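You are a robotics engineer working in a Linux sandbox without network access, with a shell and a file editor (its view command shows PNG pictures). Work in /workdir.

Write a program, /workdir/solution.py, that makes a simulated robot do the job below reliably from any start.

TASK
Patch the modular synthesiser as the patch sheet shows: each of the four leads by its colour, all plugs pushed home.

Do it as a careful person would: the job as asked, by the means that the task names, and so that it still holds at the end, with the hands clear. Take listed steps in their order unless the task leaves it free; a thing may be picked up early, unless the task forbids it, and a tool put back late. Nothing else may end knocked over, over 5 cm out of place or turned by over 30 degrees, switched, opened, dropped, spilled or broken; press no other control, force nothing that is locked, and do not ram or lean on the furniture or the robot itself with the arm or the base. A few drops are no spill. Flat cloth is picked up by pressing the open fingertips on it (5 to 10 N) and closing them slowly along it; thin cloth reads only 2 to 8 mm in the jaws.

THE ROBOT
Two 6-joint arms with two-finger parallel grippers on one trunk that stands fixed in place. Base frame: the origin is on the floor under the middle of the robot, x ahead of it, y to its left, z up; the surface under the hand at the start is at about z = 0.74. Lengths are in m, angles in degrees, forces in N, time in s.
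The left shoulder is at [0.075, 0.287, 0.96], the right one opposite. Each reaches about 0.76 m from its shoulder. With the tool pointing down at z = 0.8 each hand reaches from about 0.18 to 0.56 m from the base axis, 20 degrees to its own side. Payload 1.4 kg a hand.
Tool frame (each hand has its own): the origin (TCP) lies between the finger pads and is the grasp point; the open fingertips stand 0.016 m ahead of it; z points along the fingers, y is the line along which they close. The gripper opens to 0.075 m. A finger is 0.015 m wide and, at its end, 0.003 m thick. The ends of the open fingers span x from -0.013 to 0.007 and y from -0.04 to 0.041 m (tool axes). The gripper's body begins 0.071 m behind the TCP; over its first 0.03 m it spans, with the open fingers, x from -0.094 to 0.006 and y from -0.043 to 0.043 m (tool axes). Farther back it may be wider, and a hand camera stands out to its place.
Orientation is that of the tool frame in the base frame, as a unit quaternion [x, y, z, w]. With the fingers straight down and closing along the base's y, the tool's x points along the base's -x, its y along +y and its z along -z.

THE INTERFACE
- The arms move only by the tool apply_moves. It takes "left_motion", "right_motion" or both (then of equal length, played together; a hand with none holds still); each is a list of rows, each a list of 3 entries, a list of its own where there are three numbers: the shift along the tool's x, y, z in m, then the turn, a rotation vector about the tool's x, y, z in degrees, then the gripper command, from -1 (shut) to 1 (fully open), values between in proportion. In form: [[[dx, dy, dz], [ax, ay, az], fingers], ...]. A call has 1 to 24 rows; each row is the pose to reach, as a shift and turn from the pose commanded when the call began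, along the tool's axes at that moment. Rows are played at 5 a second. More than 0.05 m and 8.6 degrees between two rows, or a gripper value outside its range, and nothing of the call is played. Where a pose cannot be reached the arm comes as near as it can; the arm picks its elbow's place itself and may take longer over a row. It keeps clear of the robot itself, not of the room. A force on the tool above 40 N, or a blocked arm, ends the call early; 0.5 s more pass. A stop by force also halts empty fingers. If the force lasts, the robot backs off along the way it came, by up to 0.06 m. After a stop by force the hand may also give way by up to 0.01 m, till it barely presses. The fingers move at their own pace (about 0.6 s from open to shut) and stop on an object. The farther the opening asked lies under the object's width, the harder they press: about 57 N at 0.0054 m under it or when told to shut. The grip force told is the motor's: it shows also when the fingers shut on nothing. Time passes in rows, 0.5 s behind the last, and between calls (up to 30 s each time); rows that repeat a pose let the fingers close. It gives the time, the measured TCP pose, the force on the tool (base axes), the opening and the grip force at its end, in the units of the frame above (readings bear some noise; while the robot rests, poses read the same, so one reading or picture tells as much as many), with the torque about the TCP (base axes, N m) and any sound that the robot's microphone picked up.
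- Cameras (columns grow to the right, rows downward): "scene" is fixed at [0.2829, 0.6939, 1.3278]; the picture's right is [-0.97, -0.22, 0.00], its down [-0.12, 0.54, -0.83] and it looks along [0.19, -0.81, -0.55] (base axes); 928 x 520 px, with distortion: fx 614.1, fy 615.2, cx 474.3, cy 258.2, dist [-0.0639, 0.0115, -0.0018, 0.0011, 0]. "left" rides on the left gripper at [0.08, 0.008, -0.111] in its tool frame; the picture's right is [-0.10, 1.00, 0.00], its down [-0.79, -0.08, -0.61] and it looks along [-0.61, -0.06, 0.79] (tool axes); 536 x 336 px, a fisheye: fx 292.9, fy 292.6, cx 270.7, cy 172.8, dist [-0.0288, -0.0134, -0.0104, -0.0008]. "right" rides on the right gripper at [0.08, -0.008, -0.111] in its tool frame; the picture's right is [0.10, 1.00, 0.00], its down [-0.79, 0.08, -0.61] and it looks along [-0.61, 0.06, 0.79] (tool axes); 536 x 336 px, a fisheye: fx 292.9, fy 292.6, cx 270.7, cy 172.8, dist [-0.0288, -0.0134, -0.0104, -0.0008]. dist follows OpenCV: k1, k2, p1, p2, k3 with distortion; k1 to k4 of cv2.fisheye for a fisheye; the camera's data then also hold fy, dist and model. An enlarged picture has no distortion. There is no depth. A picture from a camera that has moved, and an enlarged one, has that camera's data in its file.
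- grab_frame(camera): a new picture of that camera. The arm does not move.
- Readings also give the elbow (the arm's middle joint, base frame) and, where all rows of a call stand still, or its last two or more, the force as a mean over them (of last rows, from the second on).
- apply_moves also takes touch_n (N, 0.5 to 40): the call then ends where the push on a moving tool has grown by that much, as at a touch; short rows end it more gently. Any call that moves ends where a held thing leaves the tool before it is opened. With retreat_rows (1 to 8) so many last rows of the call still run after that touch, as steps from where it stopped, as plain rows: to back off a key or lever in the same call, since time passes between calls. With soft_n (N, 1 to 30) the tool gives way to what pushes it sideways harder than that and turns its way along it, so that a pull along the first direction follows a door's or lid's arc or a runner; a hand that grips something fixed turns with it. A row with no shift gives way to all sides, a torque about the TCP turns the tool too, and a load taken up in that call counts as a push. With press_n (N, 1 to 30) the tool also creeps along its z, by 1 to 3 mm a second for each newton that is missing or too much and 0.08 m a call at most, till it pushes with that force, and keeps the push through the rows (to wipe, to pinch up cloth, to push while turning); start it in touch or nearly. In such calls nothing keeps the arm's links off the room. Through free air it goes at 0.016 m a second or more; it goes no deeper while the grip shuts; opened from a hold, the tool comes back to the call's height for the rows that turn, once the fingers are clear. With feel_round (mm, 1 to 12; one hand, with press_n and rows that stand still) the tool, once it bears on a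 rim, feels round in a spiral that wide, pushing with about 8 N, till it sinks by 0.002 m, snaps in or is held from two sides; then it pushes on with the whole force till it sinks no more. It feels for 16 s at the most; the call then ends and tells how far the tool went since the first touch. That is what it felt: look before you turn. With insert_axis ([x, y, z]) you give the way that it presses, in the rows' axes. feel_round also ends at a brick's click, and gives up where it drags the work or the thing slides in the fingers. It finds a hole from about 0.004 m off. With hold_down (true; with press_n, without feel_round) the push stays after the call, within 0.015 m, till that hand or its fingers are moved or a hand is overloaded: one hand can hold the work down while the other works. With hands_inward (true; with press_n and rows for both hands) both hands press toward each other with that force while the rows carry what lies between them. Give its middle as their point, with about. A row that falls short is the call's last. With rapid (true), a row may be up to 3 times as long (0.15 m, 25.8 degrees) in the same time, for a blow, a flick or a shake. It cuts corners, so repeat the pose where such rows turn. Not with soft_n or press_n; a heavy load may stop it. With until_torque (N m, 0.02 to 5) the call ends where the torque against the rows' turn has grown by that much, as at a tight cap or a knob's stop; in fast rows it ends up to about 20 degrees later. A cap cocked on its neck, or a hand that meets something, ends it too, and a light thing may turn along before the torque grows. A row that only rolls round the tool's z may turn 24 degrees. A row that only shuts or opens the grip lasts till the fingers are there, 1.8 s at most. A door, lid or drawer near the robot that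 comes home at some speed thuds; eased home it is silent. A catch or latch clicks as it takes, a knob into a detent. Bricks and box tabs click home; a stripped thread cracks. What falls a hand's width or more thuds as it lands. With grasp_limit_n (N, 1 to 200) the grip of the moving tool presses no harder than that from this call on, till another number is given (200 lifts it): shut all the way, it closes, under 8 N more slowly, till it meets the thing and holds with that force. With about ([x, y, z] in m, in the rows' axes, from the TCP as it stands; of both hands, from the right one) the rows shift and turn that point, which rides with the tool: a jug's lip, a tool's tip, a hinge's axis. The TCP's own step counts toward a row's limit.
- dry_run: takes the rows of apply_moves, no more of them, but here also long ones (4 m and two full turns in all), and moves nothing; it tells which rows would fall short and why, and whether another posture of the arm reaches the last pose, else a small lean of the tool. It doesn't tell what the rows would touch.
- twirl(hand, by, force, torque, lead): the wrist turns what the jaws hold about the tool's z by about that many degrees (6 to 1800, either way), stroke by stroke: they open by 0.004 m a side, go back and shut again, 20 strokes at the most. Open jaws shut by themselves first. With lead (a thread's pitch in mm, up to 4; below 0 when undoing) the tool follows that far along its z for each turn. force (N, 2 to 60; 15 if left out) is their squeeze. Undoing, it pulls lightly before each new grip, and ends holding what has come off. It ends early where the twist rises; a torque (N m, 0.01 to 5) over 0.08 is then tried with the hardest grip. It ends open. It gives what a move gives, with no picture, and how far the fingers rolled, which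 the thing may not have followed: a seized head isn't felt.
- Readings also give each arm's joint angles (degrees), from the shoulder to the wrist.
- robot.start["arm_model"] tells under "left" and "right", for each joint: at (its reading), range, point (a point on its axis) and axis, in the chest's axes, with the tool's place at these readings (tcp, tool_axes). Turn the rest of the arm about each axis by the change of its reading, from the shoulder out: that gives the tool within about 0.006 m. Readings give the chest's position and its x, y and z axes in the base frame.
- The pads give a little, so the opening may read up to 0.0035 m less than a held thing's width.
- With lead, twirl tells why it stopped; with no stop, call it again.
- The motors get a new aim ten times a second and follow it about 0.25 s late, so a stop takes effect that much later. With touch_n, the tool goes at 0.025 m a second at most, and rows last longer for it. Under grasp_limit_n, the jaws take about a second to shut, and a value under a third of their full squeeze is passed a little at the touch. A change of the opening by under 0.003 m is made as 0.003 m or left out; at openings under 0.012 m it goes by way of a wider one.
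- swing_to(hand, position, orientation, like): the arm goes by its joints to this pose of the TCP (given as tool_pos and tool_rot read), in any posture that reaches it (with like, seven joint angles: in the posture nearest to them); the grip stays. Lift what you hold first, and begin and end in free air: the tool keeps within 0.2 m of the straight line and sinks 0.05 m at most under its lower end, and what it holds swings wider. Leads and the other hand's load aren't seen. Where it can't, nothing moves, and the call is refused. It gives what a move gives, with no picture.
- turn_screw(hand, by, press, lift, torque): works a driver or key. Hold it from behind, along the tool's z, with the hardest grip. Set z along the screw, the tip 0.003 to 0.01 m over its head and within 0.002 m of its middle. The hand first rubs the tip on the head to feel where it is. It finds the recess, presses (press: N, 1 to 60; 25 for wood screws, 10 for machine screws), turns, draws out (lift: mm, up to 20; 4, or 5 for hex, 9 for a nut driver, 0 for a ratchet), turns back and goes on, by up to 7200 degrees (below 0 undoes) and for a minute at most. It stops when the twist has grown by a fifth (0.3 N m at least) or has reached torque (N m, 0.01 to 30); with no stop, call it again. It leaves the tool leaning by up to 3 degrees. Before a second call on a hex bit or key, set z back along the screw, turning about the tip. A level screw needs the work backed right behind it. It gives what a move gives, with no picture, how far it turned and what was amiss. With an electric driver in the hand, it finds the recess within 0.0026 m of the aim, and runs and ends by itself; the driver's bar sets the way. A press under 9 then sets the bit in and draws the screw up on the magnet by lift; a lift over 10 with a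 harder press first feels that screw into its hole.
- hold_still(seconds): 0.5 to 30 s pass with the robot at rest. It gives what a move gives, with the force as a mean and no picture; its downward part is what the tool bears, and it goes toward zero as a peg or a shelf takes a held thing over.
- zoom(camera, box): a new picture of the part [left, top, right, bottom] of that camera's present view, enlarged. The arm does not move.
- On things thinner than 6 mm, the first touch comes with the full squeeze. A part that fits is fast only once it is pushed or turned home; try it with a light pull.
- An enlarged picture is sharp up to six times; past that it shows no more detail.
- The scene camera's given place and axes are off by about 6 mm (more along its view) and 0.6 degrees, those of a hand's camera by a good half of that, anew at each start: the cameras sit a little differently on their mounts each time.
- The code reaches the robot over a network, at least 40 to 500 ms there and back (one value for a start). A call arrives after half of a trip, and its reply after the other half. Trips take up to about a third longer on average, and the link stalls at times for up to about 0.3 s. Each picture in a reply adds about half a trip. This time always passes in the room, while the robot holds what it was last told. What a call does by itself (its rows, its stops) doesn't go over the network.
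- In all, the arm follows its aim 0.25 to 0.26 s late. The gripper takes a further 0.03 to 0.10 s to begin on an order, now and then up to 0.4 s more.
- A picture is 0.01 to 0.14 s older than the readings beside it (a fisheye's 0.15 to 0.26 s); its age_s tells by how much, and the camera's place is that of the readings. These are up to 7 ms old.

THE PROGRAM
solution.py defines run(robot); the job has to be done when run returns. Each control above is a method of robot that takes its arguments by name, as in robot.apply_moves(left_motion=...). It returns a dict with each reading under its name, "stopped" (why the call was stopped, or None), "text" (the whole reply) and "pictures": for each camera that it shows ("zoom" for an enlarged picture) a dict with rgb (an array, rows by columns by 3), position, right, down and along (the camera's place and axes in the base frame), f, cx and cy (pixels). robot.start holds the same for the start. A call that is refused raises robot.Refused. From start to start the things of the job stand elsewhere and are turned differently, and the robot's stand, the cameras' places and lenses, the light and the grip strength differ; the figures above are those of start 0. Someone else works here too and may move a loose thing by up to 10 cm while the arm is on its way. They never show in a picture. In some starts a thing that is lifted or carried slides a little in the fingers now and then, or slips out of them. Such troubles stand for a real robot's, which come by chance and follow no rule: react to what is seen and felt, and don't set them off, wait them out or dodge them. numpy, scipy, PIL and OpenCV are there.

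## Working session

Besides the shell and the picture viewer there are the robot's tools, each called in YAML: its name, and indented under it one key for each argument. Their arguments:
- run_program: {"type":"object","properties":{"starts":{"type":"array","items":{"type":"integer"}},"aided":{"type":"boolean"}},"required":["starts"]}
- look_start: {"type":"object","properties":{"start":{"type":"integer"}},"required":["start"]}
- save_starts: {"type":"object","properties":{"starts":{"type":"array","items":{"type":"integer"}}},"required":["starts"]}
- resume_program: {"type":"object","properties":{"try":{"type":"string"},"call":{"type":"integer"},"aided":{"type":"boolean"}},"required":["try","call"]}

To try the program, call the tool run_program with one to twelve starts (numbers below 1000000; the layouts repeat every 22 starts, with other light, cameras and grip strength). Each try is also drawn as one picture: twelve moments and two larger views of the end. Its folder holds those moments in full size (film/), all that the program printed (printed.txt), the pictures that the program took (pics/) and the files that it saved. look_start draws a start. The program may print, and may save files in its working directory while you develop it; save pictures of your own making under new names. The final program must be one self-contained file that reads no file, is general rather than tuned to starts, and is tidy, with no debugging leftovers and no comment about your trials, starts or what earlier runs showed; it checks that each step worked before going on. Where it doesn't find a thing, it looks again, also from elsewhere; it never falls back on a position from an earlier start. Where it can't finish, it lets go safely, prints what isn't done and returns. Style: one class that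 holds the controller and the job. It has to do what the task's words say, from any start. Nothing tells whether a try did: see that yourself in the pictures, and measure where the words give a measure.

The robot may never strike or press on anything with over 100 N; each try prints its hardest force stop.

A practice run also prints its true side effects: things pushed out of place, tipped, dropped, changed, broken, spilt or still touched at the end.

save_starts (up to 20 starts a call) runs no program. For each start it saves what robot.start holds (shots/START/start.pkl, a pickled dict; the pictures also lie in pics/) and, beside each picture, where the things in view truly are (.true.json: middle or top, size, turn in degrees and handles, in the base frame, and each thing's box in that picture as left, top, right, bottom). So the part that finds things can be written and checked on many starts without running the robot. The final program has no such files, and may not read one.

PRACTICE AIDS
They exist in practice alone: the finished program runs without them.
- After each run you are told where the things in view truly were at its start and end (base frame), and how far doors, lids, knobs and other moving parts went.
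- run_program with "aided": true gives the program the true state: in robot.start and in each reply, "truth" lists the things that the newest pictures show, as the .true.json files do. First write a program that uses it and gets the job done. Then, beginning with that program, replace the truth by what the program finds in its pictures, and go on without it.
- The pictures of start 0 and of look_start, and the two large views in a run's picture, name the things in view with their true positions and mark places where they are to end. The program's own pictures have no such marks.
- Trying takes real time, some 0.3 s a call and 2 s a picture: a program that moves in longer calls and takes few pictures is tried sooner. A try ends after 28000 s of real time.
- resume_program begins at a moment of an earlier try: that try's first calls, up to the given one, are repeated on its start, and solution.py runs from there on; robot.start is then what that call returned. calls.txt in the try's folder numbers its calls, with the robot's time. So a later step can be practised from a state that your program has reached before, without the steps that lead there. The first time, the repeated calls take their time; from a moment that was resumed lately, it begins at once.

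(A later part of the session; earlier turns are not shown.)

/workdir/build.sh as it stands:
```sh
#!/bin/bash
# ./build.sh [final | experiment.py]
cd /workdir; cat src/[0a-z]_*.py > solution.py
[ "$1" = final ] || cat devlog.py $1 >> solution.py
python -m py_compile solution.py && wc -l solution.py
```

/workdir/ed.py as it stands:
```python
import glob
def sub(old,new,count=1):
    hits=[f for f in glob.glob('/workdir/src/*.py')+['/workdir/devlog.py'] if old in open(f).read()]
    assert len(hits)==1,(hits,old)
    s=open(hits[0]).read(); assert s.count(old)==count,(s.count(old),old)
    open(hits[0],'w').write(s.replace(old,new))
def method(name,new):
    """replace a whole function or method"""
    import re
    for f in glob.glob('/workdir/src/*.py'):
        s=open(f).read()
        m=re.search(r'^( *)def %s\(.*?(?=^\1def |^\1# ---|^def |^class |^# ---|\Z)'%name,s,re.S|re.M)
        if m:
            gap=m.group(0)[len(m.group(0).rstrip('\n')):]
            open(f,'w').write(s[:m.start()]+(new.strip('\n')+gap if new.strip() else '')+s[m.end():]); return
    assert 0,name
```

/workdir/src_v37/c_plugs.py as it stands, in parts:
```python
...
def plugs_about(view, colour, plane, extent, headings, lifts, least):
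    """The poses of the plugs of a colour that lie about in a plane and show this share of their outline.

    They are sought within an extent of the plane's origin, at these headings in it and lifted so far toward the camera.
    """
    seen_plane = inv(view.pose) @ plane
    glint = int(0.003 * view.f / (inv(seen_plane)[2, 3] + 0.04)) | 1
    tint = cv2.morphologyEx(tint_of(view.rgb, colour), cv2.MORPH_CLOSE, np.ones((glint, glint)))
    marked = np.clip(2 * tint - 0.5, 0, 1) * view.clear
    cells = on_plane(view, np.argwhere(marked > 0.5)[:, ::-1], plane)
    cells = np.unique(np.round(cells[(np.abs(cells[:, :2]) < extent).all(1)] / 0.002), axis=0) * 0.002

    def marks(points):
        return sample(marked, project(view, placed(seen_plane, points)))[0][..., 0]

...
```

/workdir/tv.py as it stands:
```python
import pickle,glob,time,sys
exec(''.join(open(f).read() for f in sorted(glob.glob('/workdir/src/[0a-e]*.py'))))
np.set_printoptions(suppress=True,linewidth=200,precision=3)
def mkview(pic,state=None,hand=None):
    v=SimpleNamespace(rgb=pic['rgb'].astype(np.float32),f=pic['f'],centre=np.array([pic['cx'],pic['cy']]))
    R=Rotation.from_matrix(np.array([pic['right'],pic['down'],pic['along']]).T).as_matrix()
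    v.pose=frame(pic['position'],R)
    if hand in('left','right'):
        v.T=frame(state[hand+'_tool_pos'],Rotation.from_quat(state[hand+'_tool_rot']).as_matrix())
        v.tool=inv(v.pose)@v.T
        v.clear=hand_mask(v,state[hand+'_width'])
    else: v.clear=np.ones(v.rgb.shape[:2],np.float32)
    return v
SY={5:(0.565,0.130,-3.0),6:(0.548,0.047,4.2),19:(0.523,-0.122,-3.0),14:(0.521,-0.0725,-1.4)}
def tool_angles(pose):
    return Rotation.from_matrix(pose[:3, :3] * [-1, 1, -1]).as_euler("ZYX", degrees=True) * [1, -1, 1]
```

run_program:
  starts: [440,441,442,443,444,445,446,447,448,449,450]

```text
start 440: the program ran to its end; ended at 778 s after 517 calls; force stops 0; side effects: none; picture: runs/046_start440/film.png
truly, at the start (base frame, m): red synthesiser lead middle [0.455, 0.061, 0.743]; red patch plug middle [0.366, 0.03, 0.745], turned -57.0 degrees; red patch plug middle [0.39, -0.007, 0.745], turned -58.0 degrees; yellow synthesiser lead middle [0.523, -0.347, 0.743]; yellow patch plug middle [0.456, -0.281, 0.745], turned -121.0 degrees; yellow patch plug middle [0.433, -0.319, 0.745], turned -121.0 degrees; green synthesiser lead middle [0.534, 0.27, 0.743]; green patch plug middle [0.443, 0.244, 0.745], turned -60.0 degrees; green patch plug middle [0.465, 0.206, 0.745], turned -60.0 degrees; blue synthesiser lead middle [0.403, -0.079, 0.743]; blue patch plug middle [0.324, -0.027, 0.745], turned -110.0 degrees; blue patch plug middle [0.309, -0.069, 0.745], turned -110.0 degrees; oscillator knob middle [0.576, 0.106, 0.805], turned to -0.0 degrees (shut -135.0, open 135.0); amplifier knob middle [0.564, -0.133, 0.805], turned to -0.0 degrees (shut -135.0, open 135.0); filter knob middle [0.573, 0.047, 0.805], turned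 to -0.0 degrees (shut -135.0, open 135.0); envelope knob middle [0.567, -0.073, 0.805], turned to -0.0 degrees (shut -135.0, open 135.0)
truly, at the end (base frame, m): red synthesiser lead middle [0.532, 0.101, 0.882]; red patch plug middle [0.543, 0.123, 0.808], turned -47.0 degrees; red patch plug middle [0.54, 0.063, 0.808], turned 55.0 degrees; yellow synthesiser lead middle [0.545, 0.041, 0.888]; yellow patch plug middle [0.537, 0.003, 0.808], turned -34.0 degrees; yellow patch plug middle [0.506, 0.05, 0.808], turned -5.0 degrees; green synthesiser lead middle [0.522, -0.09, 0.894]; green patch plug middle [0.532, -0.087, 0.808], turned -54.0 degrees; green patch plug middle [0.497, -0.13, 0.808], turned 150.0 degrees; blue synthesiser lead middle [0.572, -0.048, 0.864]; blue patch plug middle [0.538, 0.033, 0.808], turned 130.0 degrees; blue patch plug middle [0.531, -0.117, 0.808], turned -68.0 degrees; amplifier knob middle [0.564, -0.133, 0.805], turned to 0.0 degrees (shut -135.0, open 135.0); oscillator knob middle [0.576, 0.106, 0.805], turned to 0.0 degrees (shut -135.0, open 135.0); envelope knob middle [0.567, -0.073, 0.805], turned to 0.0 degrees (shut -135.0, open 135.0); filter knob middle [0.573, 0.046, 0.805], turned to 0.0 degrees (shut -135.0, open 135.0)
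truly, parts that move: oscillator knob turns from -135 (shut) to 135 (open) degrees: -0 at the start, -0 to -0 on the way, 0 at the end; amplifier knob turns from -135 (shut) to 135 (open) degrees: -0 at the start, -0 to -0 on the way, 0 at the end; filter knob turns from -135 (shut) to 135 (open) degrees: -0 at the start, -0 to -0 on the way, 0 at the end; envelope knob turns from -135 (shut) to 135 (open) degrees: -0 at the start, -0 to -0 on the way, 0 at the end; wave knob turns from -135 (shut) to 135 (open) degrees: -0 at the start, -0 to -0 on the way, 0 at the end

start 441: the program ran to its end; ended at 1110 s after 687 calls; force stops 0; side effects: none; picture: runs/046_start441/film.png
truly, at the start (base frame, m): red synthesiser lead middle [0.458, 0.053, 0.743]; red patch plug middle [0.364, 0.055, 0.745], turned -78.0 degrees; red patch plug middle [0.374, 0.012, 0.745], turned -78.0 degrees; yellow synthesiser lead middle [0.352, -0.289, 0.743]; yellow patch plug middle [0.286, -0.221, 0.745], turned -122.0 degrees; yellow patch plug middle [0.263, -0.259, 0.745], turned -122.0 degrees; green synthesiser lead middle [0.399, 0.166, 0.743]; green patch plug middle [0.311, 0.199, 0.745], turned -97.0 degrees; green patch plug middle [0.306, 0.155, 0.745], turned -97.0 degrees; blue synthesiser lead middle [0.432, -0.147, 0.743]; blue patch plug middle [0.339, -0.134, 0.745], turned -85.0 degrees; blue patch plug middle [0.343, -0.178, 0.745], turned -85.0 degrees; oscillator knob middle [0.54, 0.062, 0.805], turned to 0.0 degrees (shut -135.0, open 135.0); filter knob middle [0.547, 0.003, 0.805], turned to 0.0 degrees (shut -135.0, open 135.0); envelope knob middle [0.56, -0.117, 0.805], turned to 0.0 degrees (shut -135.0, open 135.0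); amplifier knob middle [0.567, -0.176, 0.805], turned to 0.0 degrees (shut -135.0, open 135.0)
truly, at the end (base frame, m): red synthesiser lead middle [0.519, 0.005, 0.85]; red patch plug middle [0.509, 0.015, 0.808], turned -174.0 degrees; red patch plug middle [0.503, 0.075, 0.808], turned -92.0 degrees; yellow synthesiser lead middle [0.515, -0.013, 0.889]; yellow patch plug middle [0.514, -0.045, 0.808], turned -60.0 degrees; yellow patch plug middle [0.477, -0.003, 0.808], turned 5.0 degrees; green synthesiser lead middle [0.512, -0.163, 0.893]; green patch plug middle [0.493, -0.182, 0.808], turned 172.0 degrees; green patch plug middle [0.522, -0.134, 0.808], turned -110.0 degrees; blue synthesiser lead middle [0.536, -0.085, 0.881]; blue patch plug middle [0.525, -0.164, 0.808], turned 79.0 degrees; blue patch plug middle [0.511, -0.015, 0.808], turned -13.0 degrees; amplifier knob middle [0.56, -0.176, 0.805], turned to 0.0 degrees (shut -135.0, open 135.0); envelope knob middle [0.555, -0.117, 0.805], turned to 0.0 degrees (shut -135.0, open 135.0); oscillator knob middle [0.539, 0.063, 0.805], turned to 0.0 degrees (shut -135.0, open 135.0); wave knob middle [0.549, -0.057, 0.805], turned to 0.0 degrees (shut -135.0, open 135.0)
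truly, parts that move: oscillator knob turns from -135 (shut) to 135 (open) degrees: 0 at the start, 0 to 0 on the way, 0 at the end; filter knob turns from -135 (shut) to 135 (open) degrees: 0 at the start, 0 to 0 on the way, 0 at the end; envelope knob turns from -135 (shut) to 135 (open) degrees: 0 at the start, 0 to 0 on the way, 0 at the end; amplifier knob turns from -135 (shut) to 135 (open) degrees: 0 at the start, 0 to 0 on the way, 0 at the end; wave knob turns from -135 (shut) to 135 (open) degrees: 0 at the start, 0 to 0 on the way, 0 at the end

start 442: the program ran to its end; ended at 692 s after 465 calls; force stops 0; side effects: none; picture: runs/046_start442/film.png
truly, at the start (base frame, m): red synthesiser lead middle [0.389, 0.161, 0.744]; red patch plug middle [0.31, 0.114, 0.746], turned -45.0 degrees; red patch plug middle [0.329, 0.09, 0.745], turned -54.0 degrees; yellow synthesiser lead middle [0.39, -0.243, 0.743]; yellow patch plug middle [0.302, -0.276, 0.745], turned -56.0 degrees; yellow patch plug middle [0.327, -0.313, 0.745], turned -56.0 degrees; green synthesiser lead middle [0.368, 0.192, 0.744]; green patch plug middle [0.287, 0.238, 0.745], turned -105.0 degrees; green patch plug middle [0.274, 0.2, 0.745], turned -108.0 degrees; blue synthesiser lead middle [0.351, 0.058, 0.743]; blue patch plug middle [0.257, 0.055, 0.745], turned -75.0 degrees; blue patch plug middle [0.268, 0.013, 0.745], turned -75.0 degrees; oscillator knob middle [0.552, 0.098, 0.805], turned to -0.0 degrees (shut -135.0, open 135.0); filter knob middle [0.553, 0.038, 0.805], turned to -0.0 degrees (shut -135.0, open 135.0); envelope knob middle [0.553, -0.082, 0.805], turned to -0.0 degrees (shut -135.0, open 135.0); amplifier knob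 middle [0.554, -0.142, 0.805], turned to -0.0 degrees (shut -135.0, open 135.0)
truly, at the end (base frame, m): red synthesiser lead middle [0.545, 0.099, 0.886]; red patch plug middle [0.518, 0.113, 0.808], turned -51.0 degrees; red patch plug middle [0.519, 0.053, 0.808], turned 160.0 degrees; yellow synthesiser lead middle [0.519, 0.033, 0.868]; yellow patch plug middle [0.486, 0.038, 0.808], turned 48.0 degrees; yellow patch plug middle [0.519, -0.007, 0.808], turned -64.0 degrees; green synthesiser lead middle [0.515, -0.127, 0.891]; green patch plug middle [0.487, -0.142, 0.808], turned 175.0 degrees; green patch plug middle [0.519, -0.097, 0.808], turned -113.0 degrees; blue synthesiser lead middle [0.546, -0.049, 0.84]; blue patch plug middle [0.519, 0.023, 0.808], turned -119.0 degrees; blue patch plug middle [0.52, -0.127, 0.808], turned 153.0 degrees; amplifier knob middle [0.554, -0.142, 0.805], turned to 0.0 degrees (shut -135.0, open 135.0); oscillator knob middle [0.552, 0.098, 0.805], turned to 0.0 degrees (shut -135.0, open 135.0); envelope knob middle [0.553, -0.082, 0.805], turned to 0.0 degrees (shut -135.0, open 135.0); filter knob middle [0.553, 0.038, 0.805], turned to 0.0 degrees (shut -135.0, open 135.0)
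truly, parts that move: oscillator knob turns from -135 (shut) to 135 (open) degrees: -0 at the start, -0 to -0 on the way, 0 at the end; filter knob turns from -135 (shut) to 135 (open) degrees: -0 at the start, -0 to -0 on the way, 0 at the end; envelope knob turns from -135 (shut) to 135 (open) degrees: -0 at the start, -0 to -0 on the way, 0 at the end; amplifier knob turns from -135 (shut) to 135 (open) degrees: -0 at the start, -0 to -0 on the way, 0 at the end; wave knob turns from -135 (shut) to 135 (open) degrees: -0 at the start, -0 to -0 on the way, 0 at the end

start 443: the program ran to its end; ended at 692 s after 507 calls; force stops 0; side effects: none; picture: runs/046_start443/film.png
truly, at the start (base frame, m): red synthesiser lead middle [0.376, 0.058, 0.743]; red patch plug middle [0.305, 0.12, 0.745], turned -118.0 degrees; red patch plug middle [0.284, 0.081, 0.745], turned -118.0 degrees; yellow synthesiser lead middle [0.483, -0.211, 0.743]; yellow patch plug middle [0.389, -0.222, 0.745], turned -69.0 degrees; yellow patch plug middle [0.405, -0.263, 0.745], turned -69.0 degrees; green synthesiser lead middle [0.361, 0.276, 0.743]; green patch plug middle [0.268, 0.268, 0.745], turned -71.0 degrees; green patch plug middle [0.282, 0.226, 0.745], turned -71.0 degrees; blue synthesiser lead middle [0.476, -0.046, 0.743]; blue patch plug middle [0.386, -0.073, 0.745], turned -60.0 degrees; blue patch plug middle [0.408, -0.111, 0.745], turned -60.0 degrees; amplifier knob middle [0.554, -0.143, 0.805], turned to 0.0 degrees (shut -135.0, open 135.0); envelope knob middle [0.556, -0.083, 0.805], turned to 0.0 degrees (shut -135.0, open 135.0); wave knob middle [0.559, -0.023, 0.805], turned to 0.0 degrees (shut -135.0, open 135.0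); modular synthesiser middle [0.537, -0.022, 0.77], turned -93.0 degrees
truly, at the end (base frame, m): red synthesiser lead middle [0.547, 0.075, 0.891]; red patch plug middle [0.529, 0.053, 0.808], turned 176.0 degrees; red patch plug middle [0.532, 0.113, 0.808], turned -117.0 degrees; yellow synthesiser lead middle [0.532, 0.026, 0.884]; yellow patch plug middle [0.495, 0.04, 0.808], turned 64.0 degrees; yellow patch plug middle [0.526, -0.007, 0.808], turned -46.0 degrees; green synthesiser lead middle [0.52, -0.127, 0.89]; green patch plug middle [0.487, -0.14, 0.808], turned 174.0 degrees; green patch plug middle [0.522, -0.097, 0.808], turned -118.0 degrees; blue synthesiser lead middle [0.566, -0.044, 0.853]; blue patch plug middle [0.52, -0.127, 0.808], turned -136.0 degrees; blue patch plug middle [0.528, 0.023, 0.808], turned 33.0 degrees; amplifier knob middle [0.554, -0.143, 0.805], turned to 0.0 degrees (shut -135.0, open 135.0); envelope knob middle [0.556, -0.083, 0.805], turned to 0.0 degrees (shut -135.0, open 135.0); oscillator knob middle [0.565, 0.096, 0.805], turned to 0.0 degrees (shut -135.0, open 135.0); wave knob middle [0.559, -0.023, 0.805], turned to 0.0 degrees (shut -135.0, open 135.0)
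truly, parts that move: amplifier knob turns from -135 (shut) to 135 (open) degrees: 0 at the start, 0 to 0 on the way, 0 at the end; envelope knob turns from -135 (shut) to 135 (open) degrees: 0 at the start, 0 to 0 on the way, 0 at the end; wave knob turns from -135 (shut) to 135 (open) degrees: 0 at the start, 0 to 0 on the way, 0 at the end; oscillator knob turns from -135 (shut) to 135 (open) degrees: 0 at the start, 0 to 0 on the way, 0 at the end; filter knob turns from -135 (shut) to 135 (open) degrees: 0 at the start, 0 to 0 on the way, 0 at the end

start 444: the program ran to its end; ended at 756 s after 609 calls; force stops 0; side effects: none; picture: runs/046_start444/film.png
truly, at the start (base frame, m): red synthesiser lead middle [0.514, 0.122, 0.743]; red patch plug middle [0.42, 0.126, 0.745], turned -79.0 degrees; red patch plug middle [0.429, 0.08, 0.746], turned -78.0 degrees; yellow synthesiser lead middle [0.396, -0.158, 0.743]; yellow patch plug middle [0.302, -0.146, 0.745], turned -84.0 degrees; yellow patch plug middle [0.307, -0.189, 0.745], turned -84.0 degrees; green synthesiser lead middle [0.413, 0.222, 0.743]; green patch plug middle [0.321, 0.242, 0.745], turned -88.0 degrees; green patch plug middle [0.323, 0.198, 0.745], turned -88.0 degrees; blue synthesiser lead middle [0.453, 0.074, 0.743]; blue patch plug middle [0.359, 0.082, 0.745], turned -82.0 degrees; blue patch plug middle [0.365, 0.039, 0.745], turned -82.0 degrees; filter knob middle [0.579, 0.129, 0.805], turned to 0.0 degrees (shut -135.0, open 135.0); oscillator knob middle [0.576, 0.189, 0.805], turned to 0.0 degrees (shut -135.0, open 135.0); wave knob middle [0.581, 0.069, 0.805], turned to 0.0 degrees (shut -135.0, open 135.0); modular synthesiser middle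 [0.559, 0.068, 0.77], turned -88.0 degrees
truly, at the end (base frame, m): red synthesiser lead middle [0.529, 0.18, 0.86]; red patch plug middle [0.542, 0.203, 0.808], turned -55.0 degrees; red patch plug middle [0.544, 0.143, 0.808], turned 49.0 degrees; yellow synthesiser lead middle [0.565, 0.115, 0.873]; yellow patch plug middle [0.512, 0.126, 0.808], turned 122.0 degrees; yellow patch plug middle [0.546, 0.083, 0.808], turned -65.0 degrees; green synthesiser lead middle [0.552, -0.037, 0.889]; green patch plug middle [0.519, -0.053, 0.808], turned -176.0 degrees; green patch plug middle [0.55, -0.007, 0.808], turned -111.0 degrees; blue synthesiser lead middle [0.58, 0.035, 0.869]; blue patch plug middle [0.551, -0.037, 0.808], turned -165.0 degrees; blue patch plug middle [0.545, 0.113, 0.808], turned 99.0 degrees; oscillator knob middle [0.576, 0.189, 0.805], turned to 0.0 degrees (shut -135.0, open 135.0); filter knob middle [0.579, 0.129, 0.805], turned to 0.0 degrees (shut -135.0, open 135.0); amplifier knob middle [0.586, -0.051, 0.805], turned to 0.0 degrees (shut -135.0, open 135.0); wave knob middle [0.581, 0.069, 0.805], turned to 0.0 degrees (shut -135.0, open 135.0)
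truly, parts that move: filter knob turns from -135 (shut) to 135 (open) degrees: 0 at the start, 0 to 0 on the way, 0 at the end; oscillator knob turns from -135 (shut) to 135 (open) degrees: 0 at the start, 0 to 0 on the way, 0 at the end; wave knob turns from -135 (shut) to 135 (open) degrees: 0 at the start, 0 to 0 on the way, 0 at the end; amplifier knob turns from -135 (shut) to 135 (open) degrees: 0 at the start, 0 to 0 on the way, 0 at the end; envelope knob turns from -135 (shut) to 135 (open) degrees: 0 at the start, 0 to 0 on the way, 0 at the end

start 445: the program ran to its end; ended at 568 s after 454 calls; force stops 0; side effects: none; picture: runs/046_start445/film.png
truly, at the start (base frame, m): red synthesiser lead middle [0.408, 0.205, 0.743]; red patch plug middle [0.314, 0.199, 0.745], turned -73.0 degrees; red patch plug middle [0.327, 0.157, 0.745], turned -73.0 degrees; yellow synthesiser lead middle [0.446, -0.12, 0.743]; yellow patch plug middle [0.355, -0.096, 0.745], turned -91.0 degrees; yellow patch plug middle [0.354, -0.14, 0.745], turned -91.0 degrees; green synthesiser lead middle [0.442, 0.314, 0.743]; green patch plug middle [0.374, 0.38, 0.745], turned -120.0 degrees; green patch plug middle [0.352, 0.342, 0.745], turned -120.0 degrees; blue synthesiser lead middle [0.441, 0.066, 0.743]; blue patch plug middle [0.348, 0.076, 0.745], turned -83.0 degrees; blue patch plug middle [0.353, 0.033, 0.745], turned -83.0 degrees; filter knob middle [0.59, 0.188, 0.805], turned to -0.0 degrees (shut -135.0, open 135.0); oscillator knob middle [0.593, 0.248, 0.805], turned to -0.0 degrees (shut -135.0, open 135.0); wave knob middle [0.587, 0.129, 0.805], turned to -0.0 degrees (shut -135.0, open 135.0); modular synthesiser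 middle [0.565, 0.13, 0.77], turned -93.0 degrees
truly, at the end (base frame, m): red synthesiser lead middle [0.601, 0.245, 0.867]; red patch plug middle [0.56, 0.265, 0.808], turned -92.0 degrees; red patch plug middle [0.557, 0.205, 0.808], turned 63.0 degrees; yellow synthesiser lead middle [0.571, 0.179, 0.878]; yellow patch plug middle [0.523, 0.192, 0.808], turned 114.0 degrees; yellow patch plug middle [0.554, 0.145, 0.808], turned -63.0 degrees; green synthesiser lead middle [0.535, 0.025, 0.895]; green patch plug middle [0.515, 0.012, 0.808], turned 108.0 degrees; green patch plug middle [0.55, 0.055, 0.808], turned -118.0 degrees; blue synthesiser lead middle [0.566, 0.1, 0.889]; blue patch plug middle [0.556, 0.175, 0.808], turned -16.0 degrees; blue patch plug middle [0.548, 0.025, 0.808], turned -178.0 degrees; oscillator knob middle [0.593, 0.248, 0.805], turned to 0.0 degrees (shut -135.0, open 135.0); filter knob middle [0.59, 0.188, 0.805], turned to 0.0 degrees (shut -135.0, open 135.0); wave knob middle [0.587, 0.129, 0.805], turned to 0.0 degrees (shut -135.0, open 135.0); modular synthesiser middle [0.565, 0.13, 0.77], turned -93.0 degrees
truly, parts that move: filter knob turns from -135 (shut) to 135 (open) degrees: -0 at the start, -0 to -0 on the way, 0 at the end; oscillator knob turns from -135 (shut) to 135 (open) degrees: -0 at the start, -0 to -0 on the way, 0 at the end; wave knob turns from -135 (shut) to 135 (open) degrees: -0 at the start, -0 to -0 on the way, 0 at the end; envelope knob turns from -135 (shut) to 135 (open) degrees: -0 at the start, -0 to -0 on the way, 0 at the end; amplifier knob turns from -135 (shut) to 135 (open) degrees: -0 at the start, -0 to -0 on the way, 0 at the end

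start 446: the program ran to its end; ended at 729 s after 666 calls; force stops 0; side effects: none; picture: runs/046_start446/film.png
truly, at the start (base frame, m): red synthesiser lead middle [0.48, 0.154, 0.743]; red patch plug middle [0.387, 0.171, 0.745], turned -58.0 degrees; red patch plug middle [0.41, 0.134, 0.745], turned -58.0 degrees; yellow synthesiser lead middle [0.418, -0.131, 0.743]; yellow patch plug middle [0.324, -0.12, 0.745], turned -83.0 degrees; yellow patch plug middle [0.33, -0.164, 0.745], turned -83.0 degrees; green synthesiser lead middle [0.405, 0.313, 0.743]; green patch plug middle [0.312, 0.298, 0.745], turned -67.0 degrees; green patch plug middle [0.33, 0.258, 0.745], turned -67.0 degrees; blue synthesiser lead middle [0.466, -0.038, 0.743]; blue patch plug middle [0.382, 0.002, 0.745], turned -102.0 degrees; blue patch plug middle [0.373, -0.041, 0.745], turned -102.0 degrees; oscillator knob middle [0.561, 0.168, 0.805], turned to 0.0 degrees (shut -135.0, open 135.0); filter knob middle [0.565, 0.109, 0.805], turned to 0.0 degrees (shut -135.0, open 135.0); wave knob middle [0.57, 0.049, 0.805], turned to 0.0 degrees (shut -135.0, open 135.0); envelope knob middle [0.574, -0.011, 0.805], turned to 0.0 degrees (shut -135.0, open 135.0)
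truly, at the end (base frame, m): red synthesiser lead middle [0.563, 0.178, 0.859]; red patch plug middle [0.53, 0.121, 0.808], turned 97.0 degrees; red patch plug middle [0.525, 0.181, 0.808], turned 50.0 degrees; yellow synthesiser lead middle [0.534, 0.093, 0.89]; yellow patch plug middle [0.535, 0.061, 0.808], turned -56.0 degrees; yellow patch plug middle [0.499, 0.103, 0.808], turned 5.0 degrees; green synthesiser lead middle [0.538, -0.058, 0.891]; green patch plug middle [0.513, -0.076, 0.808], turned -179.0 degrees; green patch plug middle [0.542, -0.029, 0.808], turned -107.0 degrees; blue synthesiser lead middle [0.54, 0.007, 0.876]; blue patch plug middle [0.533, 0.091, 0.808], turned 131.0 degrees; blue patch plug middle [0.544, -0.059, 0.808], turned -126.0 degrees; oscillator knob middle [0.561, 0.168, 0.805], turned to 0.0 degrees (shut -135.0, open 135.0); filter knob middle [0.565, 0.108, 0.805], turned to 0.0 degrees (shut -135.0, open 135.0); amplifier knob middle [0.579, -0.071, 0.805], turned to 0.0 degrees (shut -135.0, open 135.0); wave knob middle [0.57, 0.049, 0.805], turned to 0.0 degrees (shut -135.0, open 135.0)
truly, parts that move: oscillator knob turns from -135 (shut) to 135 (open) degrees: 0 at the start, 0 to 0 on the way, 0 at the end; filter knob turns from -135 (shut) to 135 (open) degrees: 0 at the start, 0 to 0 on the way, 0 at the end; wave knob turns from -135 (shut) to 135 (open) degrees: 0 at the start, 0 to 0 on the way, 0 at the end; envelope knob turns from -135 (shut) to 135 (open) degrees: 0 at the start, 0 to 0 on the way, 0 at the end; amplifier knob turns from -135 (shut) to 135 (open) degrees: 0 at the start, 0 to 0 on the way, 0 at the end

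start 447: the program ran to its end; ended at 1892 s after 1652 calls; force stops 0; side effects: none; picture: runs/046_start447/film.png
truly, at the start (base frame, m): red synthesiser lead middle [0.381, 0.129, 0.743]; red patch plug middle [0.32, 0.199, 0.745], turned -126.0 degrees; red patch plug middle [0.293, 0.165, 0.745], turned -126.0 degrees; yellow synthesiser lead middle [0.453, -0.031, 0.743]; yellow patch plug middle [0.357, -0.047, 0.745], turned -61.0 degrees; yellow patch plug middle [0.402, -0.121, 0.745], turned -47.0 degrees; green synthesiser lead middle [0.485, 0.202, 0.743]; green patch plug middle [0.419, 0.27, 0.745], turned -122.0 degrees; green patch plug middle [0.396, 0.233, 0.745], turned -122.0 degrees; blue synthesiser lead middle [0.468, 0.006, 0.744]; blue patch plug middle [0.412, 0.076, 0.745], turned -126.0 degrees; blue patch plug middle [0.376, 0.043, 0.746], turned -120.0 degrees; oscillator knob middle [0.583, 0.189, 0.805], turned to 0.0 degrees (shut -135.0, open 135.0); filter knob middle [0.582, 0.129, 0.805], turned to 0.0 degrees (shut -135.0, open 135.0); wave knob middle [0.582, 0.069, 0.805], turned to 0.0 degrees (shut -135.0, open 135.0); modular synthesiser middle [0.559, 0.07, 0.771], turned -91.0 degrees
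truly, at the end (base frame, m): red synthesiser lead middle [0.565, 0.168, 0.891]; red patch plug middle [0.548, 0.146, 0.808], turned -173.0 degrees; red patch plug middle [0.55, 0.206, 0.808], turned -114.0 degrees; yellow synthesiser lead middle [0.539, 0.092, 0.894]; yellow patch plug middle [0.514, 0.132, 0.808], turned 22.0 degrees; yellow patch plug middle [0.545, 0.086, 0.808], turned -128.0 degrees; green synthesiser lead middle [0.529, -0.002, 0.89]; green patch plug middle [0.542, -0.004, 0.808], turned -55.0 degrees; green patch plug middle [0.508, -0.048, 0.808], turned 86.0 degrees; blue synthesiser lead middle [0.583, 0.03, 0.834]; blue patch plug middle [0.547, 0.116, 0.808], turned -88.0 degrees; blue patch plug middle [0.541, -0.034, 0.808], turned 142.0 degrees; oscillator knob middle [0.583, 0.19, 0.805], turned to -0.0 degrees (shut -135.0, open 135.0); filter knob middle [0.581, 0.13, 0.805], turned to -0.0 degrees (shut -135.0, open 135.0); wave knob middle [0.579, 0.07, 0.805], turned to -0.0 degrees (shut -135.0, open 135.0); modular synthesiser middle [0.557, 0.071, 0.77], turned -92.0 degrees
truly, parts that move: oscillator knob turns from -135 (shut) to 135 (open) degrees: 0 at the start, 0 to 0 on the way, -0 at the end; filter knob turns from -135 (shut) to 135 (open) degrees: 0 at the start, 0 to 0 on the way, -0 at the end; wave knob turns from -135 (shut) to 135 (open) degrees: 0 at the start, 0 to 0 on the way, -0 at the end; amplifier knob turns from -135 (shut) to 135 (open) degrees: 0 at the start, 0 to 0 on the way, -0 at the end; envelope knob turns from -135 (shut) to 135 (open) degrees: 0 at the start, 0 to 0 on the way, -0 at the end
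Trouble with the blue lead: the lead is caught under the synthesiser.
Trouble with the blue lead: no hand got hold of a blue plug.
Trouble with the blue lead: the left hand did not get where it was sent.
Trouble with the blue lead: the left hand did not get where it was sent.
Trouble with the blue lead: the left hand did not get where it was sent.
Trouble with the blue lead: negative dimensions are not allowed.
Trouble with the blue lead: the right hand did not catch the hanging plug.

start 448: the program ran to its end; ended at 760 s after 529 calls; force stops 0; side effects: none; picture: runs/046_start448/film.png
truly, at the start (base frame, m): red synthesiser lead middle [0.392, 0.062, 0.743]; red patch plug middle [0.304, 0.028, 0.745], turned -55.0 degrees; red patch plug middle [0.329, -0.008, 0.745], turned -55.0 degrees; yellow synthesiser lead middle [0.498, -0.1, 0.743]; yellow patch plug middle [0.406, -0.08, 0.746], turned -88.0 degrees; yellow patch plug middle [0.407, -0.125, 0.745], turned -88.0 degrees; green synthesiser lead middle [0.384, 0.24, 0.743]; green patch plug middle [0.29, 0.25, 0.745], turned -83.0 degrees; green patch plug middle [0.296, 0.207, 0.745], turned -83.0 degrees; blue synthesiser lead middle [0.415, -0.089, 0.747]; blue patch plug middle [0.328, -0.082, 0.745], turned -89.0 degrees; blue patch plug middle [0.329, -0.126, 0.745], turned -89.0 degrees; oscillator knob middle [0.586, 0.106, 0.805], turned to -0.0 degrees (shut -135.0, open 135.0); filter knob middle [0.58, 0.046, 0.805], turned to -0.0 degrees (shut -135.0, open 135.0); wave knob middle [0.574, -0.013, 0.805], turned to -0.0 degrees (shut -135.0, open 135.0); modular synthesiser middle [0.552, -0.011, 0.77], turned -96.0 degrees
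truly, at the end (base frame, m): red synthesiser lead middle [0.592, 0.098, 0.875]; red patch plug middle [0.553, 0.124, 0.808], turned -104.0 degrees; red patch plug middle [0.548, 0.065, 0.808], turned 38.0 degrees; yellow synthesiser lead middle [0.536, -0.003, 0.874]; yellow patch plug middle [0.513, 0.053, 0.808], turned 151.0 degrees; yellow patch plug middle [0.542, 0.005, 0.808], turned -130.0 degrees; green synthesiser lead middle [0.529, -0.114, 0.89]; green patch plug middle [0.495, -0.126, 0.808], turned 172.0 degrees; green patch plug middle [0.532, -0.085, 0.808], turned -121.0 degrees; blue synthesiser lead middle [0.574, -0.037, 0.848]; blue patch plug middle [0.53, -0.114, 0.808], turned -93.0 degrees; blue patch plug middle [0.544, 0.035, 0.808], turned 62.0 degrees; amplifier knob middle [0.562, -0.133, 0.805], turned to 0.0 degrees (shut -135.0, open 135.0); oscillator knob middle [0.586, 0.106, 0.805], turned to 0.0 degrees (shut -135.0, open 135.0); envelope knob middle [0.568, -0.073, 0.805], turned to 0.0 degrees (shut -135.0, open 135.0); filter knob middle [0.58, 0.046, 0.805], turned to 0.0 degrees (shut -135.0, open 135.0)
truly, parts that move: oscillator knob turns from -135 (shut) to 135 (open) degrees: -0 at the start, -0 to -0 on the way, 0 at the end; filter knob turns from -135 (shut) to 135 (open) degrees: -0 at the start, -0 to -0 on the way, 0 at the end; wave knob turns from -135 (shut) to 135 (open) degrees: -0 at the start, -0 to -0 on the way, 0 at the end; amplifier knob turns from -135 (shut) to 135 (open) degrees: -0 at the start, -0 to -0 on the way, 0 at the end; envelope knob turns from -135 (shut) to 135 (open) degrees: 0 at the start, 0 to 0 on the way, 0 at the end

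start 449: the program ran to its end; ended at 587 s after 508 calls; force stops 0; side effects: none; picture: runs/046_start449/film.png
truly, at the start (base frame, m): red synthesiser lead middle [0.436, -0.03, 0.743]; red patch plug middle [0.344, -0.049, 0.745], turned -65.0 degrees; red patch plug middle [0.362, -0.088, 0.745], turned -65.0 degrees; yellow synthesiser lead middle [0.418, -0.26, 0.743]; yellow patch plug middle [0.332, -0.22, 0.745], turned -101.0 degrees; yellow patch plug middle [0.323, -0.264, 0.745], turned -101.0 degrees; green synthesiser lead middle [0.377, 0.083, 0.743]; green patch plug middle [0.283, 0.096, 0.745], turned -84.0 degrees; green patch plug middle [0.288, 0.053, 0.745], turned -84.0 degrees; blue synthesiser lead middle [0.472, -0.159, 0.743]; blue patch plug middle [0.382, -0.132, 0.745], turned -93.0 degrees; blue patch plug middle [0.379, -0.176, 0.745], turned -93.0 degrees; amplifier knob middle [0.563, -0.208, 0.805], turned to -0.0 degrees (shut -135.0, open 135.0); oscillator knob middle [0.569, 0.032, 0.805], turned to -0.0 degrees (shut -135.0, open 135.0); filter knob middle [0.568, -0.028, 0.805], turned to -0.0 degrees (shut -135.0, open 135.0); envelope knob middle [0.564, -0.148, 0.805], turned to -0.0 degrees (shut -135.0, open 135.0)
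truly, at the end (base frame, m): red synthesiser lead middle [0.579, 0.031, 0.864]; red patch plug middle [0.534, -0.012, 0.808], turned -105.0 degrees; red patch plug middle [0.536, 0.048, 0.808], turned 43.0 degrees; yellow synthesiser lead middle [0.53, -0.063, 0.894]; yellow patch plug middle [0.501, -0.026, 0.808], turned 35.0 degrees; yellow patch plug middle [0.532, -0.072, 0.808], turned -127.0 degrees; green synthesiser lead middle [0.527, -0.192, 0.891]; green patch plug middle [0.496, -0.206, 0.808], turned 167.0 degrees; green patch plug middle [0.53, -0.162, 0.808], turned -121.0 degrees; blue synthesiser lead middle [0.573, -0.114, 0.851]; blue patch plug middle [0.529, -0.192, 0.808], turned -125.0 degrees; blue patch plug middle [0.533, -0.042, 0.808], turned 6.0 degrees; amplifier knob middle [0.563, -0.208, 0.805], turned to 0.0 degrees (shut -135.0, open 135.0); envelope knob middle [0.564, -0.148, 0.805], turned to 0.0 degrees (shut -135.0, open 135.0); wave knob middle [0.566, -0.088, 0.805], turned to 0.0 degrees (shut -135.0, open 135.0); modular synthesiser middle [0.544, -0.087, 0.77], turned -92.0 degrees
truly, parts that move: amplifier knob turns from -135 (shut) to 135 (open) degrees: -0 at the start, -0 to -0 on the way, 0 at the end; oscillator knob turns from -135 (shut) to 135 (open) degrees: -0 at the start, -0 to -0 on the way, 0 at the end; filter knob turns from -135 (shut) to 135 (open) degrees: -0 at the start, -0 to -0 on the way, 0 at the end; envelope knob turns from -135 (shut) to 135 (open) degrees: -0 at the start, -0 to -0 on the way, 0 at the end; wave knob turns from -135 (shut) to 135 (open) degrees: -0 at the start, -0 to -0 on the way, 0 at the end

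start 450: the program ran to its end; ended at 647 s after 524 calls; force stops 0; side effects: none; picture: runs/046_start450/film.png
truly, at the start (base frame, m): red synthesiser lead middle [0.512, 0.12, 0.743]; red patch plug middle [0.419, 0.133, 0.745], turned -85.0 degrees; red patch plug middle [0.422, 0.094, 0.745], turned -89.0 degrees; yellow synthesiser lead middle [0.443, -0.056, 0.743]; yellow patch plug middle [0.348, -0.06, 0.745], turned -74.0 degrees; yellow patch plug middle [0.36, -0.102, 0.745], turned -74.0 degrees; green synthesiser lead middle [0.397, 0.276, 0.743]; green patch plug middle [0.302, 0.273, 0.745], turned -74.0 degrees; green patch plug middle [0.314, 0.23, 0.745], turned -74.0 degrees; blue synthesiser lead middle [0.389, 0.054, 0.743]; blue patch plug middle [0.3, 0.081, 0.745], turned -94.0 degrees; blue patch plug middle [0.297, 0.037, 0.745], turned -93.0 degrees; oscillator knob middle [0.573, 0.217, 0.805], turned to -0.0 degrees (shut -135.0, open 135.0); filter knob middle [0.577, 0.157, 0.805], turned to -0.0 degrees (shut -135.0, open 135.0); wave knob middle [0.58, 0.097, 0.805], turned to -0.0 degrees (shut -135.0, open 135.0); modular synthesiser middle [0.558, 0.096, 0.77], turned -87.0 degrees
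truly, at the end (base frame, m): red synthesiser lead middle [0.528, 0.212, 0.859]; red patch plug middle [0.538, 0.23, 0.808], turned -37.0 degrees; red patch plug middle [0.541, 0.17, 0.808], turned 24.0 degrees; yellow synthesiser lead middle [0.547, 0.149, 0.888]; yellow patch plug middle [0.545, 0.11, 0.808], turned 19.0 degrees; yellow patch plug middle [0.509, 0.153, 0.808], turned 5.0 degrees; green synthesiser lead middle [0.577, -0.01, 0.862]; green patch plug middle [0.55, 0.021, 0.808], turned -113.0 degrees; green patch plug middle [0.519, -0.027, 0.808], turned 54.0 degrees; blue synthesiser lead middle [0.574, 0.07, 0.838]; blue patch plug middle [0.543, 0.14, 0.808], turned -111.0 degrees; blue patch plug middle [0.552, -0.009, 0.808], turned 160.0 degrees; oscillator knob middle [0.572, 0.217, 0.805], turned to -0.0 degrees (shut -135.0, open 135.0); filter knob middle [0.576, 0.157, 0.805], turned to -0.0 degrees (shut -135.0, open 135.0); wave knob middle [0.579, 0.097, 0.805], turned to -0.0 degrees (shut -135.0, open 135.0); modular synthesiser middle [0.557, 0.096, 0.77], turned -87.0 degrees
truly, parts that move: oscillator knob turns from -135 (shut) to 135 (open) degrees: -0 at the start, -0 to -0 on the way, -0 at the end; filter knob turns from -135 (shut) to 135 (open) degrees: -0 at the start, -0 to -0 on the way, -0 at the end; wave knob turns from -135 (shut) to 135 (open) degrees: -0 at the start, -0 to -0 on the way, -0 at the end; amplifier knob turns from -135 (shut) to 135 (open) degrees: -0 at the start, -0 to -0 on the way, -0 at the end; envelope knob turns from -135 (shut) to 135 (open) degrees: -0 at the start, -0 to -0 on the way, -0 at the end
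```

```bash
cd /workdir && ls runs/046_start447 && ls runs/046_start447/pics | wc -l && head -5 runs/046_start447/calls.txt && cat rv.py | head -40
```

```text
calls.txt
film
film.png
pics
printed.txt
solution.py
890
1 1.6 s apply_moves
2 1.7 s zoom
3 3.0 s zoom
4 6.5 s apply_moves
5 6.6 s zoom
# load the views of a run, in order, with their images
exec(open('/workdir/tv.py').read())
import json
def run_dir(run): return sorted(glob.glob(f'/workdir/runs/{run}*'))[-1]
def views(run):
    d=run_dir(run); V=pickle.load(open(d+'/views.pkl','rb'))
    fs=sorted(glob.glob(d+'/pics/*_zoom.png'),key=lambda f:int(f.split('/')[-1].split('_')[0]))
    fs=fs[len(fs)-len(V):]
    out={}
    for m,f in zip(V,fs):
        m['file']=f; out[m['n']]=SimpleNamespace(**m)
    return out
def load(v):
    v.rgb=cv2.imread(v.file)[...,::-1].astype(np.float32); v.clear=hand_mask(v,v.width); return v
def show(ims,cols=3,w=520):
    ims=[cv2.resize(np.ascontiguousarray(np.clip(i,0,255).astype(np.uint8)),(w,w*i.shape[0]//i.shape[1]),interpolation=cv2.INTER_AREA) for i in ims]
    while len(ims)%cols: ims.append(ims[0]*0)
    cv2.imwrite('/workdir/view/m.png',np.vstack([np.hstack(ims[i:i+cols]) for i in range(0,len(ims),cols)])[...,::-1])
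def label(im,t):
    im=np.ascontiguousarray(np.clip(im,0,255).astype(np.uint8)); cv2.putText(im,str(t),(4,22),0,0.7,(255,0,255),2); return im
def dots(im,px,c=(0,255,255),r=1):
    for x in np.atleast_2d(px): cv2.circle(im,tuple(np.rint(np.clip(x,-9999,9999)).astype(int)),r,c,-1)
if __name__=='__main__' and sys.argv[0].endswith('rv.py'):
    V=views(sys.argv[1]); ns=[]
    for a in sys.argv[4:]:
        lo,hi=map(int,a.split('-')) if '-' in a else (int(a),int(a)); ns+=[n for n in V if lo<=n<=hi]
    show([label(load(V[n]).rgb,f'{n} {V[n].hand}') for n in ns],int(sys.argv[2]),int(sys.argv[3])); print(ns)
```

View /workdir/runs/046_start447/film.png

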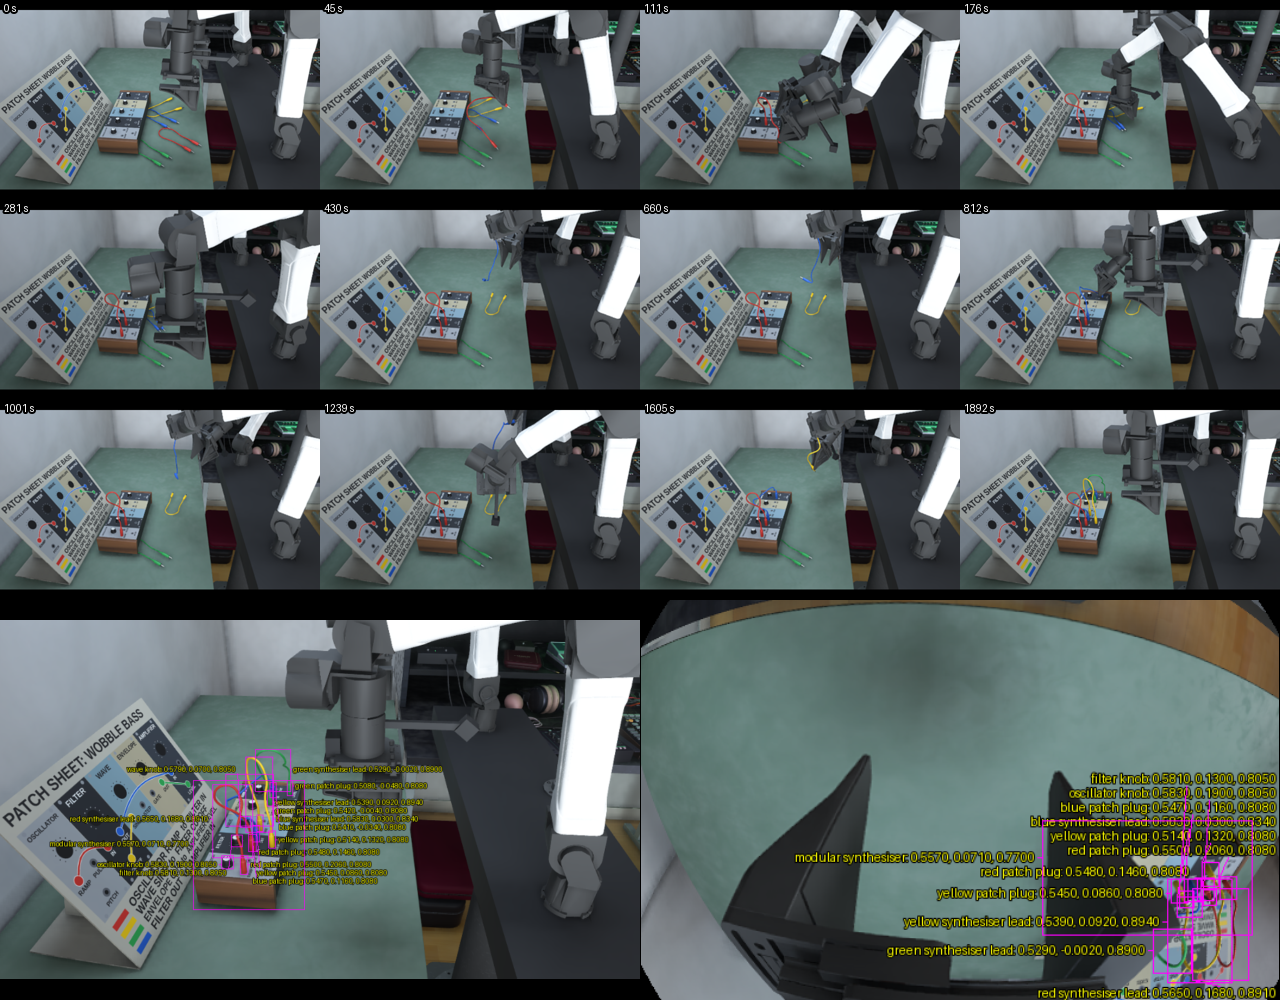

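```bash
cd /workdir && cat > /tmp/p.py <<'EOF'
from ed import *
sub("glint = int(0.003 * view.f / (inv(seen_plane)[2, 3] + 0.04)) | 1","glint = int(0.003 * view.f / (abs(inv(seen_plane)[2, 3]) + 0.04)) | 1")
EOF
PYTHONPATH=. python /tmp/p.py; ./build.sh; cat runs/046_start447/printed.txt; awk '{print $1,$2,$4}' runs/046_start447/calls.txt | awk 'NR%60==0' | tr '\n' ';'
```

```text
1872 solution.py
Trouble with the blue lead: the lead is caught under the synthesiser.
Trouble with the blue lead: no hand got hold of a blue plug.
Trouble with the blue lead: the left hand did not get where it was sent.
Trouble with the blue lead: the left hand did not get where it was sent.
Trouble with the blue lead: the left hand did not get where it was sent.
Trouble with the blue lead: negative dimensions are not allowed.
Trouble with the blue lead: the right hand did not catch the hanging plug.
60 61.7 apply_moves;120 130.2 apply_moves;180 201.8 apply_moves;240 270.0 apply_moves;300 346.7 apply_moves;360 425.4 apply_moves;420 496.5 dry_run;480 568.0 apply_moves;540 636.9 zoom;600 700.9 apply_moves;660 767.5 apply_moves;720 827.5 apply_moves;780 898.1 dry_run;840 966.9 apply_moves;900 1029.1 dry_run;960 1096.5 apply_moves;1020 1161.3 apply_moves;1080 1241.0 apply_moves;1140 1304.0 apply_moves;1200 1371.6 zoom;1260 1437.3 dry_run;1320 1503.0 apply_moves;1380 1572.8 apply_moves;1440 1639.7 zoom;1500 1708.8 apply_moves;1560 1791.1 apply_moves;1620 1856.3 apply_moves;
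```

run_program:
  starts: [447]
  aided: true

```text
start 447: the program ran to its end; ended at 2151 s after 2000 calls; force stops 0; side effects: ms blue lead a is still touched; ms blue lead b is still touched; ms yellow lead is still touched; ms blue lead is still touched; picture: runs/047_start447/film.png
truly, at the start (base frame, m): red synthesiser lead middle [0.381, 0.129, 0.743]; red patch plug middle [0.32, 0.199, 0.745], turned -126.0 degrees; red patch plug middle [0.293, 0.165, 0.745], turned -126.0 degrees; yellow synthesiser lead middle [0.453, -0.031, 0.743]; yellow patch plug middle [0.357, -0.047, 0.745], turned -61.0 degrees; yellow patch plug middle [0.402, -0.121, 0.745], turned -47.0 degrees; green synthesiser lead middle [0.485, 0.202, 0.743]; green patch plug middle [0.419, 0.27, 0.745], turned -122.0 degrees; green patch plug middle [0.396, 0.233, 0.745], turned -122.0 degrees; blue synthesiser lead middle [0.468, 0.006, 0.744]; blue patch plug middle [0.412, 0.076, 0.745], turned -126.0 degrees; blue patch plug middle [0.376, 0.043, 0.746], turned -120.0 degrees; oscillator knob middle [0.583, 0.189, 0.805], turned to 0.0 degrees (shut -135.0, open 135.0); filter knob middle [0.582, 0.129, 0.805], turned to 0.0 degrees (shut -135.0, open 135.0); wave knob middle [0.582, 0.069, 0.805], turned to 0.0 degrees (shut -135.0, open 135.0); modular synthesiser middle [0.559, 0.07, 0.771], turned -91.0 degrees
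truly, at the end (base frame, m): red synthesiser lead middle [0.559, 0.167, 0.892]; red patch plug middle [0.545, 0.147, 0.808], turned -172.0 degrees; red patch plug middle [0.547, 0.207, 0.808], turned -125.0 degrees; yellow synthesiser lead middle [0.577, 0.112, 0.864]; yellow patch plug middle [0.512, 0.133, 0.808], turned 20.0 degrees; yellow patch plug middle [0.542, 0.087, 0.808], turned -100.0 degrees; green synthesiser lead middle [0.522, -0.001, 0.89]; green patch plug middle [0.538, -0.003, 0.808], turned -75.0 degrees; green patch plug middle [0.503, -0.046, 0.808], turned 106.0 degrees; blue synthesiser lead middle [0.513, 0.035, 0.864]; blue patch plug middle [0.54, 0.118, 0.83], turned 2.0 degrees; blue patch plug middle [0.457, -0.021, 0.858], turned -45.0 degrees; filter knob middle [0.578, 0.131, 0.805], turned to 0.0 degrees (shut -135.0, open 135.0); wave knob middle [0.576, 0.071, 0.805], turned to 0.0 degrees (shut -135.0, open 135.0); modular synthesiser middle [0.554, 0.072, 0.77], turned -93.0 degrees; oscillator knob middle [0.581, 0.19, 0.805], turned to 0.0 degrees (shut -135.0, open 135.0)
truly, parts that move: oscillator knob turns from -135 (shut) to 135 (open) degrees: 0 at the start, 0 to 0 on the way, 0 at the end; filter knob turns from -135 (shut) to 135 (open) degrees: 0 at the start, 0 to 0 on the way, 0 at the end; wave knob turns from -135 (shut) to 135 (open) degrees: 0 at the start, 0 to 0 on the way, 0 at the end; amplifier knob turns from -135 (shut) to 135 (open) degrees: 0 at the start, 0 to 0 on the way, 0 at the end; envelope knob turns from -135 (shut) to 135 (open) degrees: 0 at the start, 0 to 0 on the way, 0 at the end
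Trouble with the blue lead: the lead is caught under the synthesiser.
Trouble with the blue lead: no hand got hold of a blue plug.
Trouble with the blue lead: no hand got hold of a blue plug.
Trouble with the blue lead: no hand got hold of a blue plug.
Trouble with the blue lead: no hand got hold of a blue plug.
Trouble with the blue lead: no hand got hold of a blue plug.
Trouble with the blue lead: no hand got hold of a blue plug.
Trouble with the blue lead: no hand got hold of a blue plug.
Trouble with the blue lead: a plug does not go into its jack.
Trouble with the blue lead: a plug does not go into its jack.
Trouble with the blue lead: a plug does not go into its jack.
Trouble with the blue lead: .
Stopping: .
Not done: the blue lead has 2 of its plugs still loose.
calls 2000 real 5622
```

```bash
cd /workdir && python sm.py 047 | cut -c1-900
```

```text
047_start447
 R@20 lB cr | r@73 t0 h1 e0 n22 ok . g0.0 | l@117 t1 h1 e0 n6 ok . g-0.0 LAY 
 B@157 lB SNAG@182 LAY  [186 hoist RuntimeError('the lead is caught under the synthesiser')] 
 B@188 rC! rC! rC! rC!  [289 pick_up RuntimeError('no hand got hold of a blue plug')] 
 B@291 rC! rC! rC! rC!  [392 pick_up RuntimeError('no hand got hold of a blue plug')] 
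 B@395 rC! rC! rC! rC!  [498 pick_up RuntimeError('no hand got hold of a blue plug')] 
 B@501 rC! rC! rC!  [584 pick_up RuntimeError('no hand got hold of a blue plug')] 
 B@586 rC! rC! rC! rC!  [687 pick_up RuntimeError('no hand got hold of a blue plug')] 
 B@690 rC! rC! rC! rC!  [793 pick_up RuntimeError('no hand got hold of a blue plug')] 
 B@795 rC! rC! rC! rC!  [894 pick_up RuntimeError('no hand got hold of a blue plug')] LAY 
 Y@896 rB SNAG@920 UNHOOK@920 cl cr | r@1007 t1 h1 e0 n2 ok . g-0.3 | l@1032 t1 h1 e0 n14 ok . g0.1 LAY 
 G@1067 lC UNHOOK@1087 cr cl | l@1169 t0 h1 e0 n3 ok . g-0.1 | r@1201 t0 h1 e0 n2 ok . g0.0 LAY LAY 
 B@1230 lB cr cl | l@1353 [1531 seat RuntimeError('a plug does not go into its jack')] 
 B@1533 | l@1536 [1704 seat RuntimeError('a plug does not go into its jack')] 
 B@1706 | l@1709 [1895 seat RuntimeError('a plug does not go into its jack')] 
 B@1897 | l@1900 [2000 play AssertionError() ceback (most recent call last):]  [2000 aim AssertionError() ^^^^^^^^^^^^^^^^^^^^^^^^^^^^^^^]  [2000 play AssertionError() ceback (most recent call last):]  [2000 back_off AssertionError() ^^^^^^^^^^^^^^^^^^^^^^^^^^^^^^^] 
```

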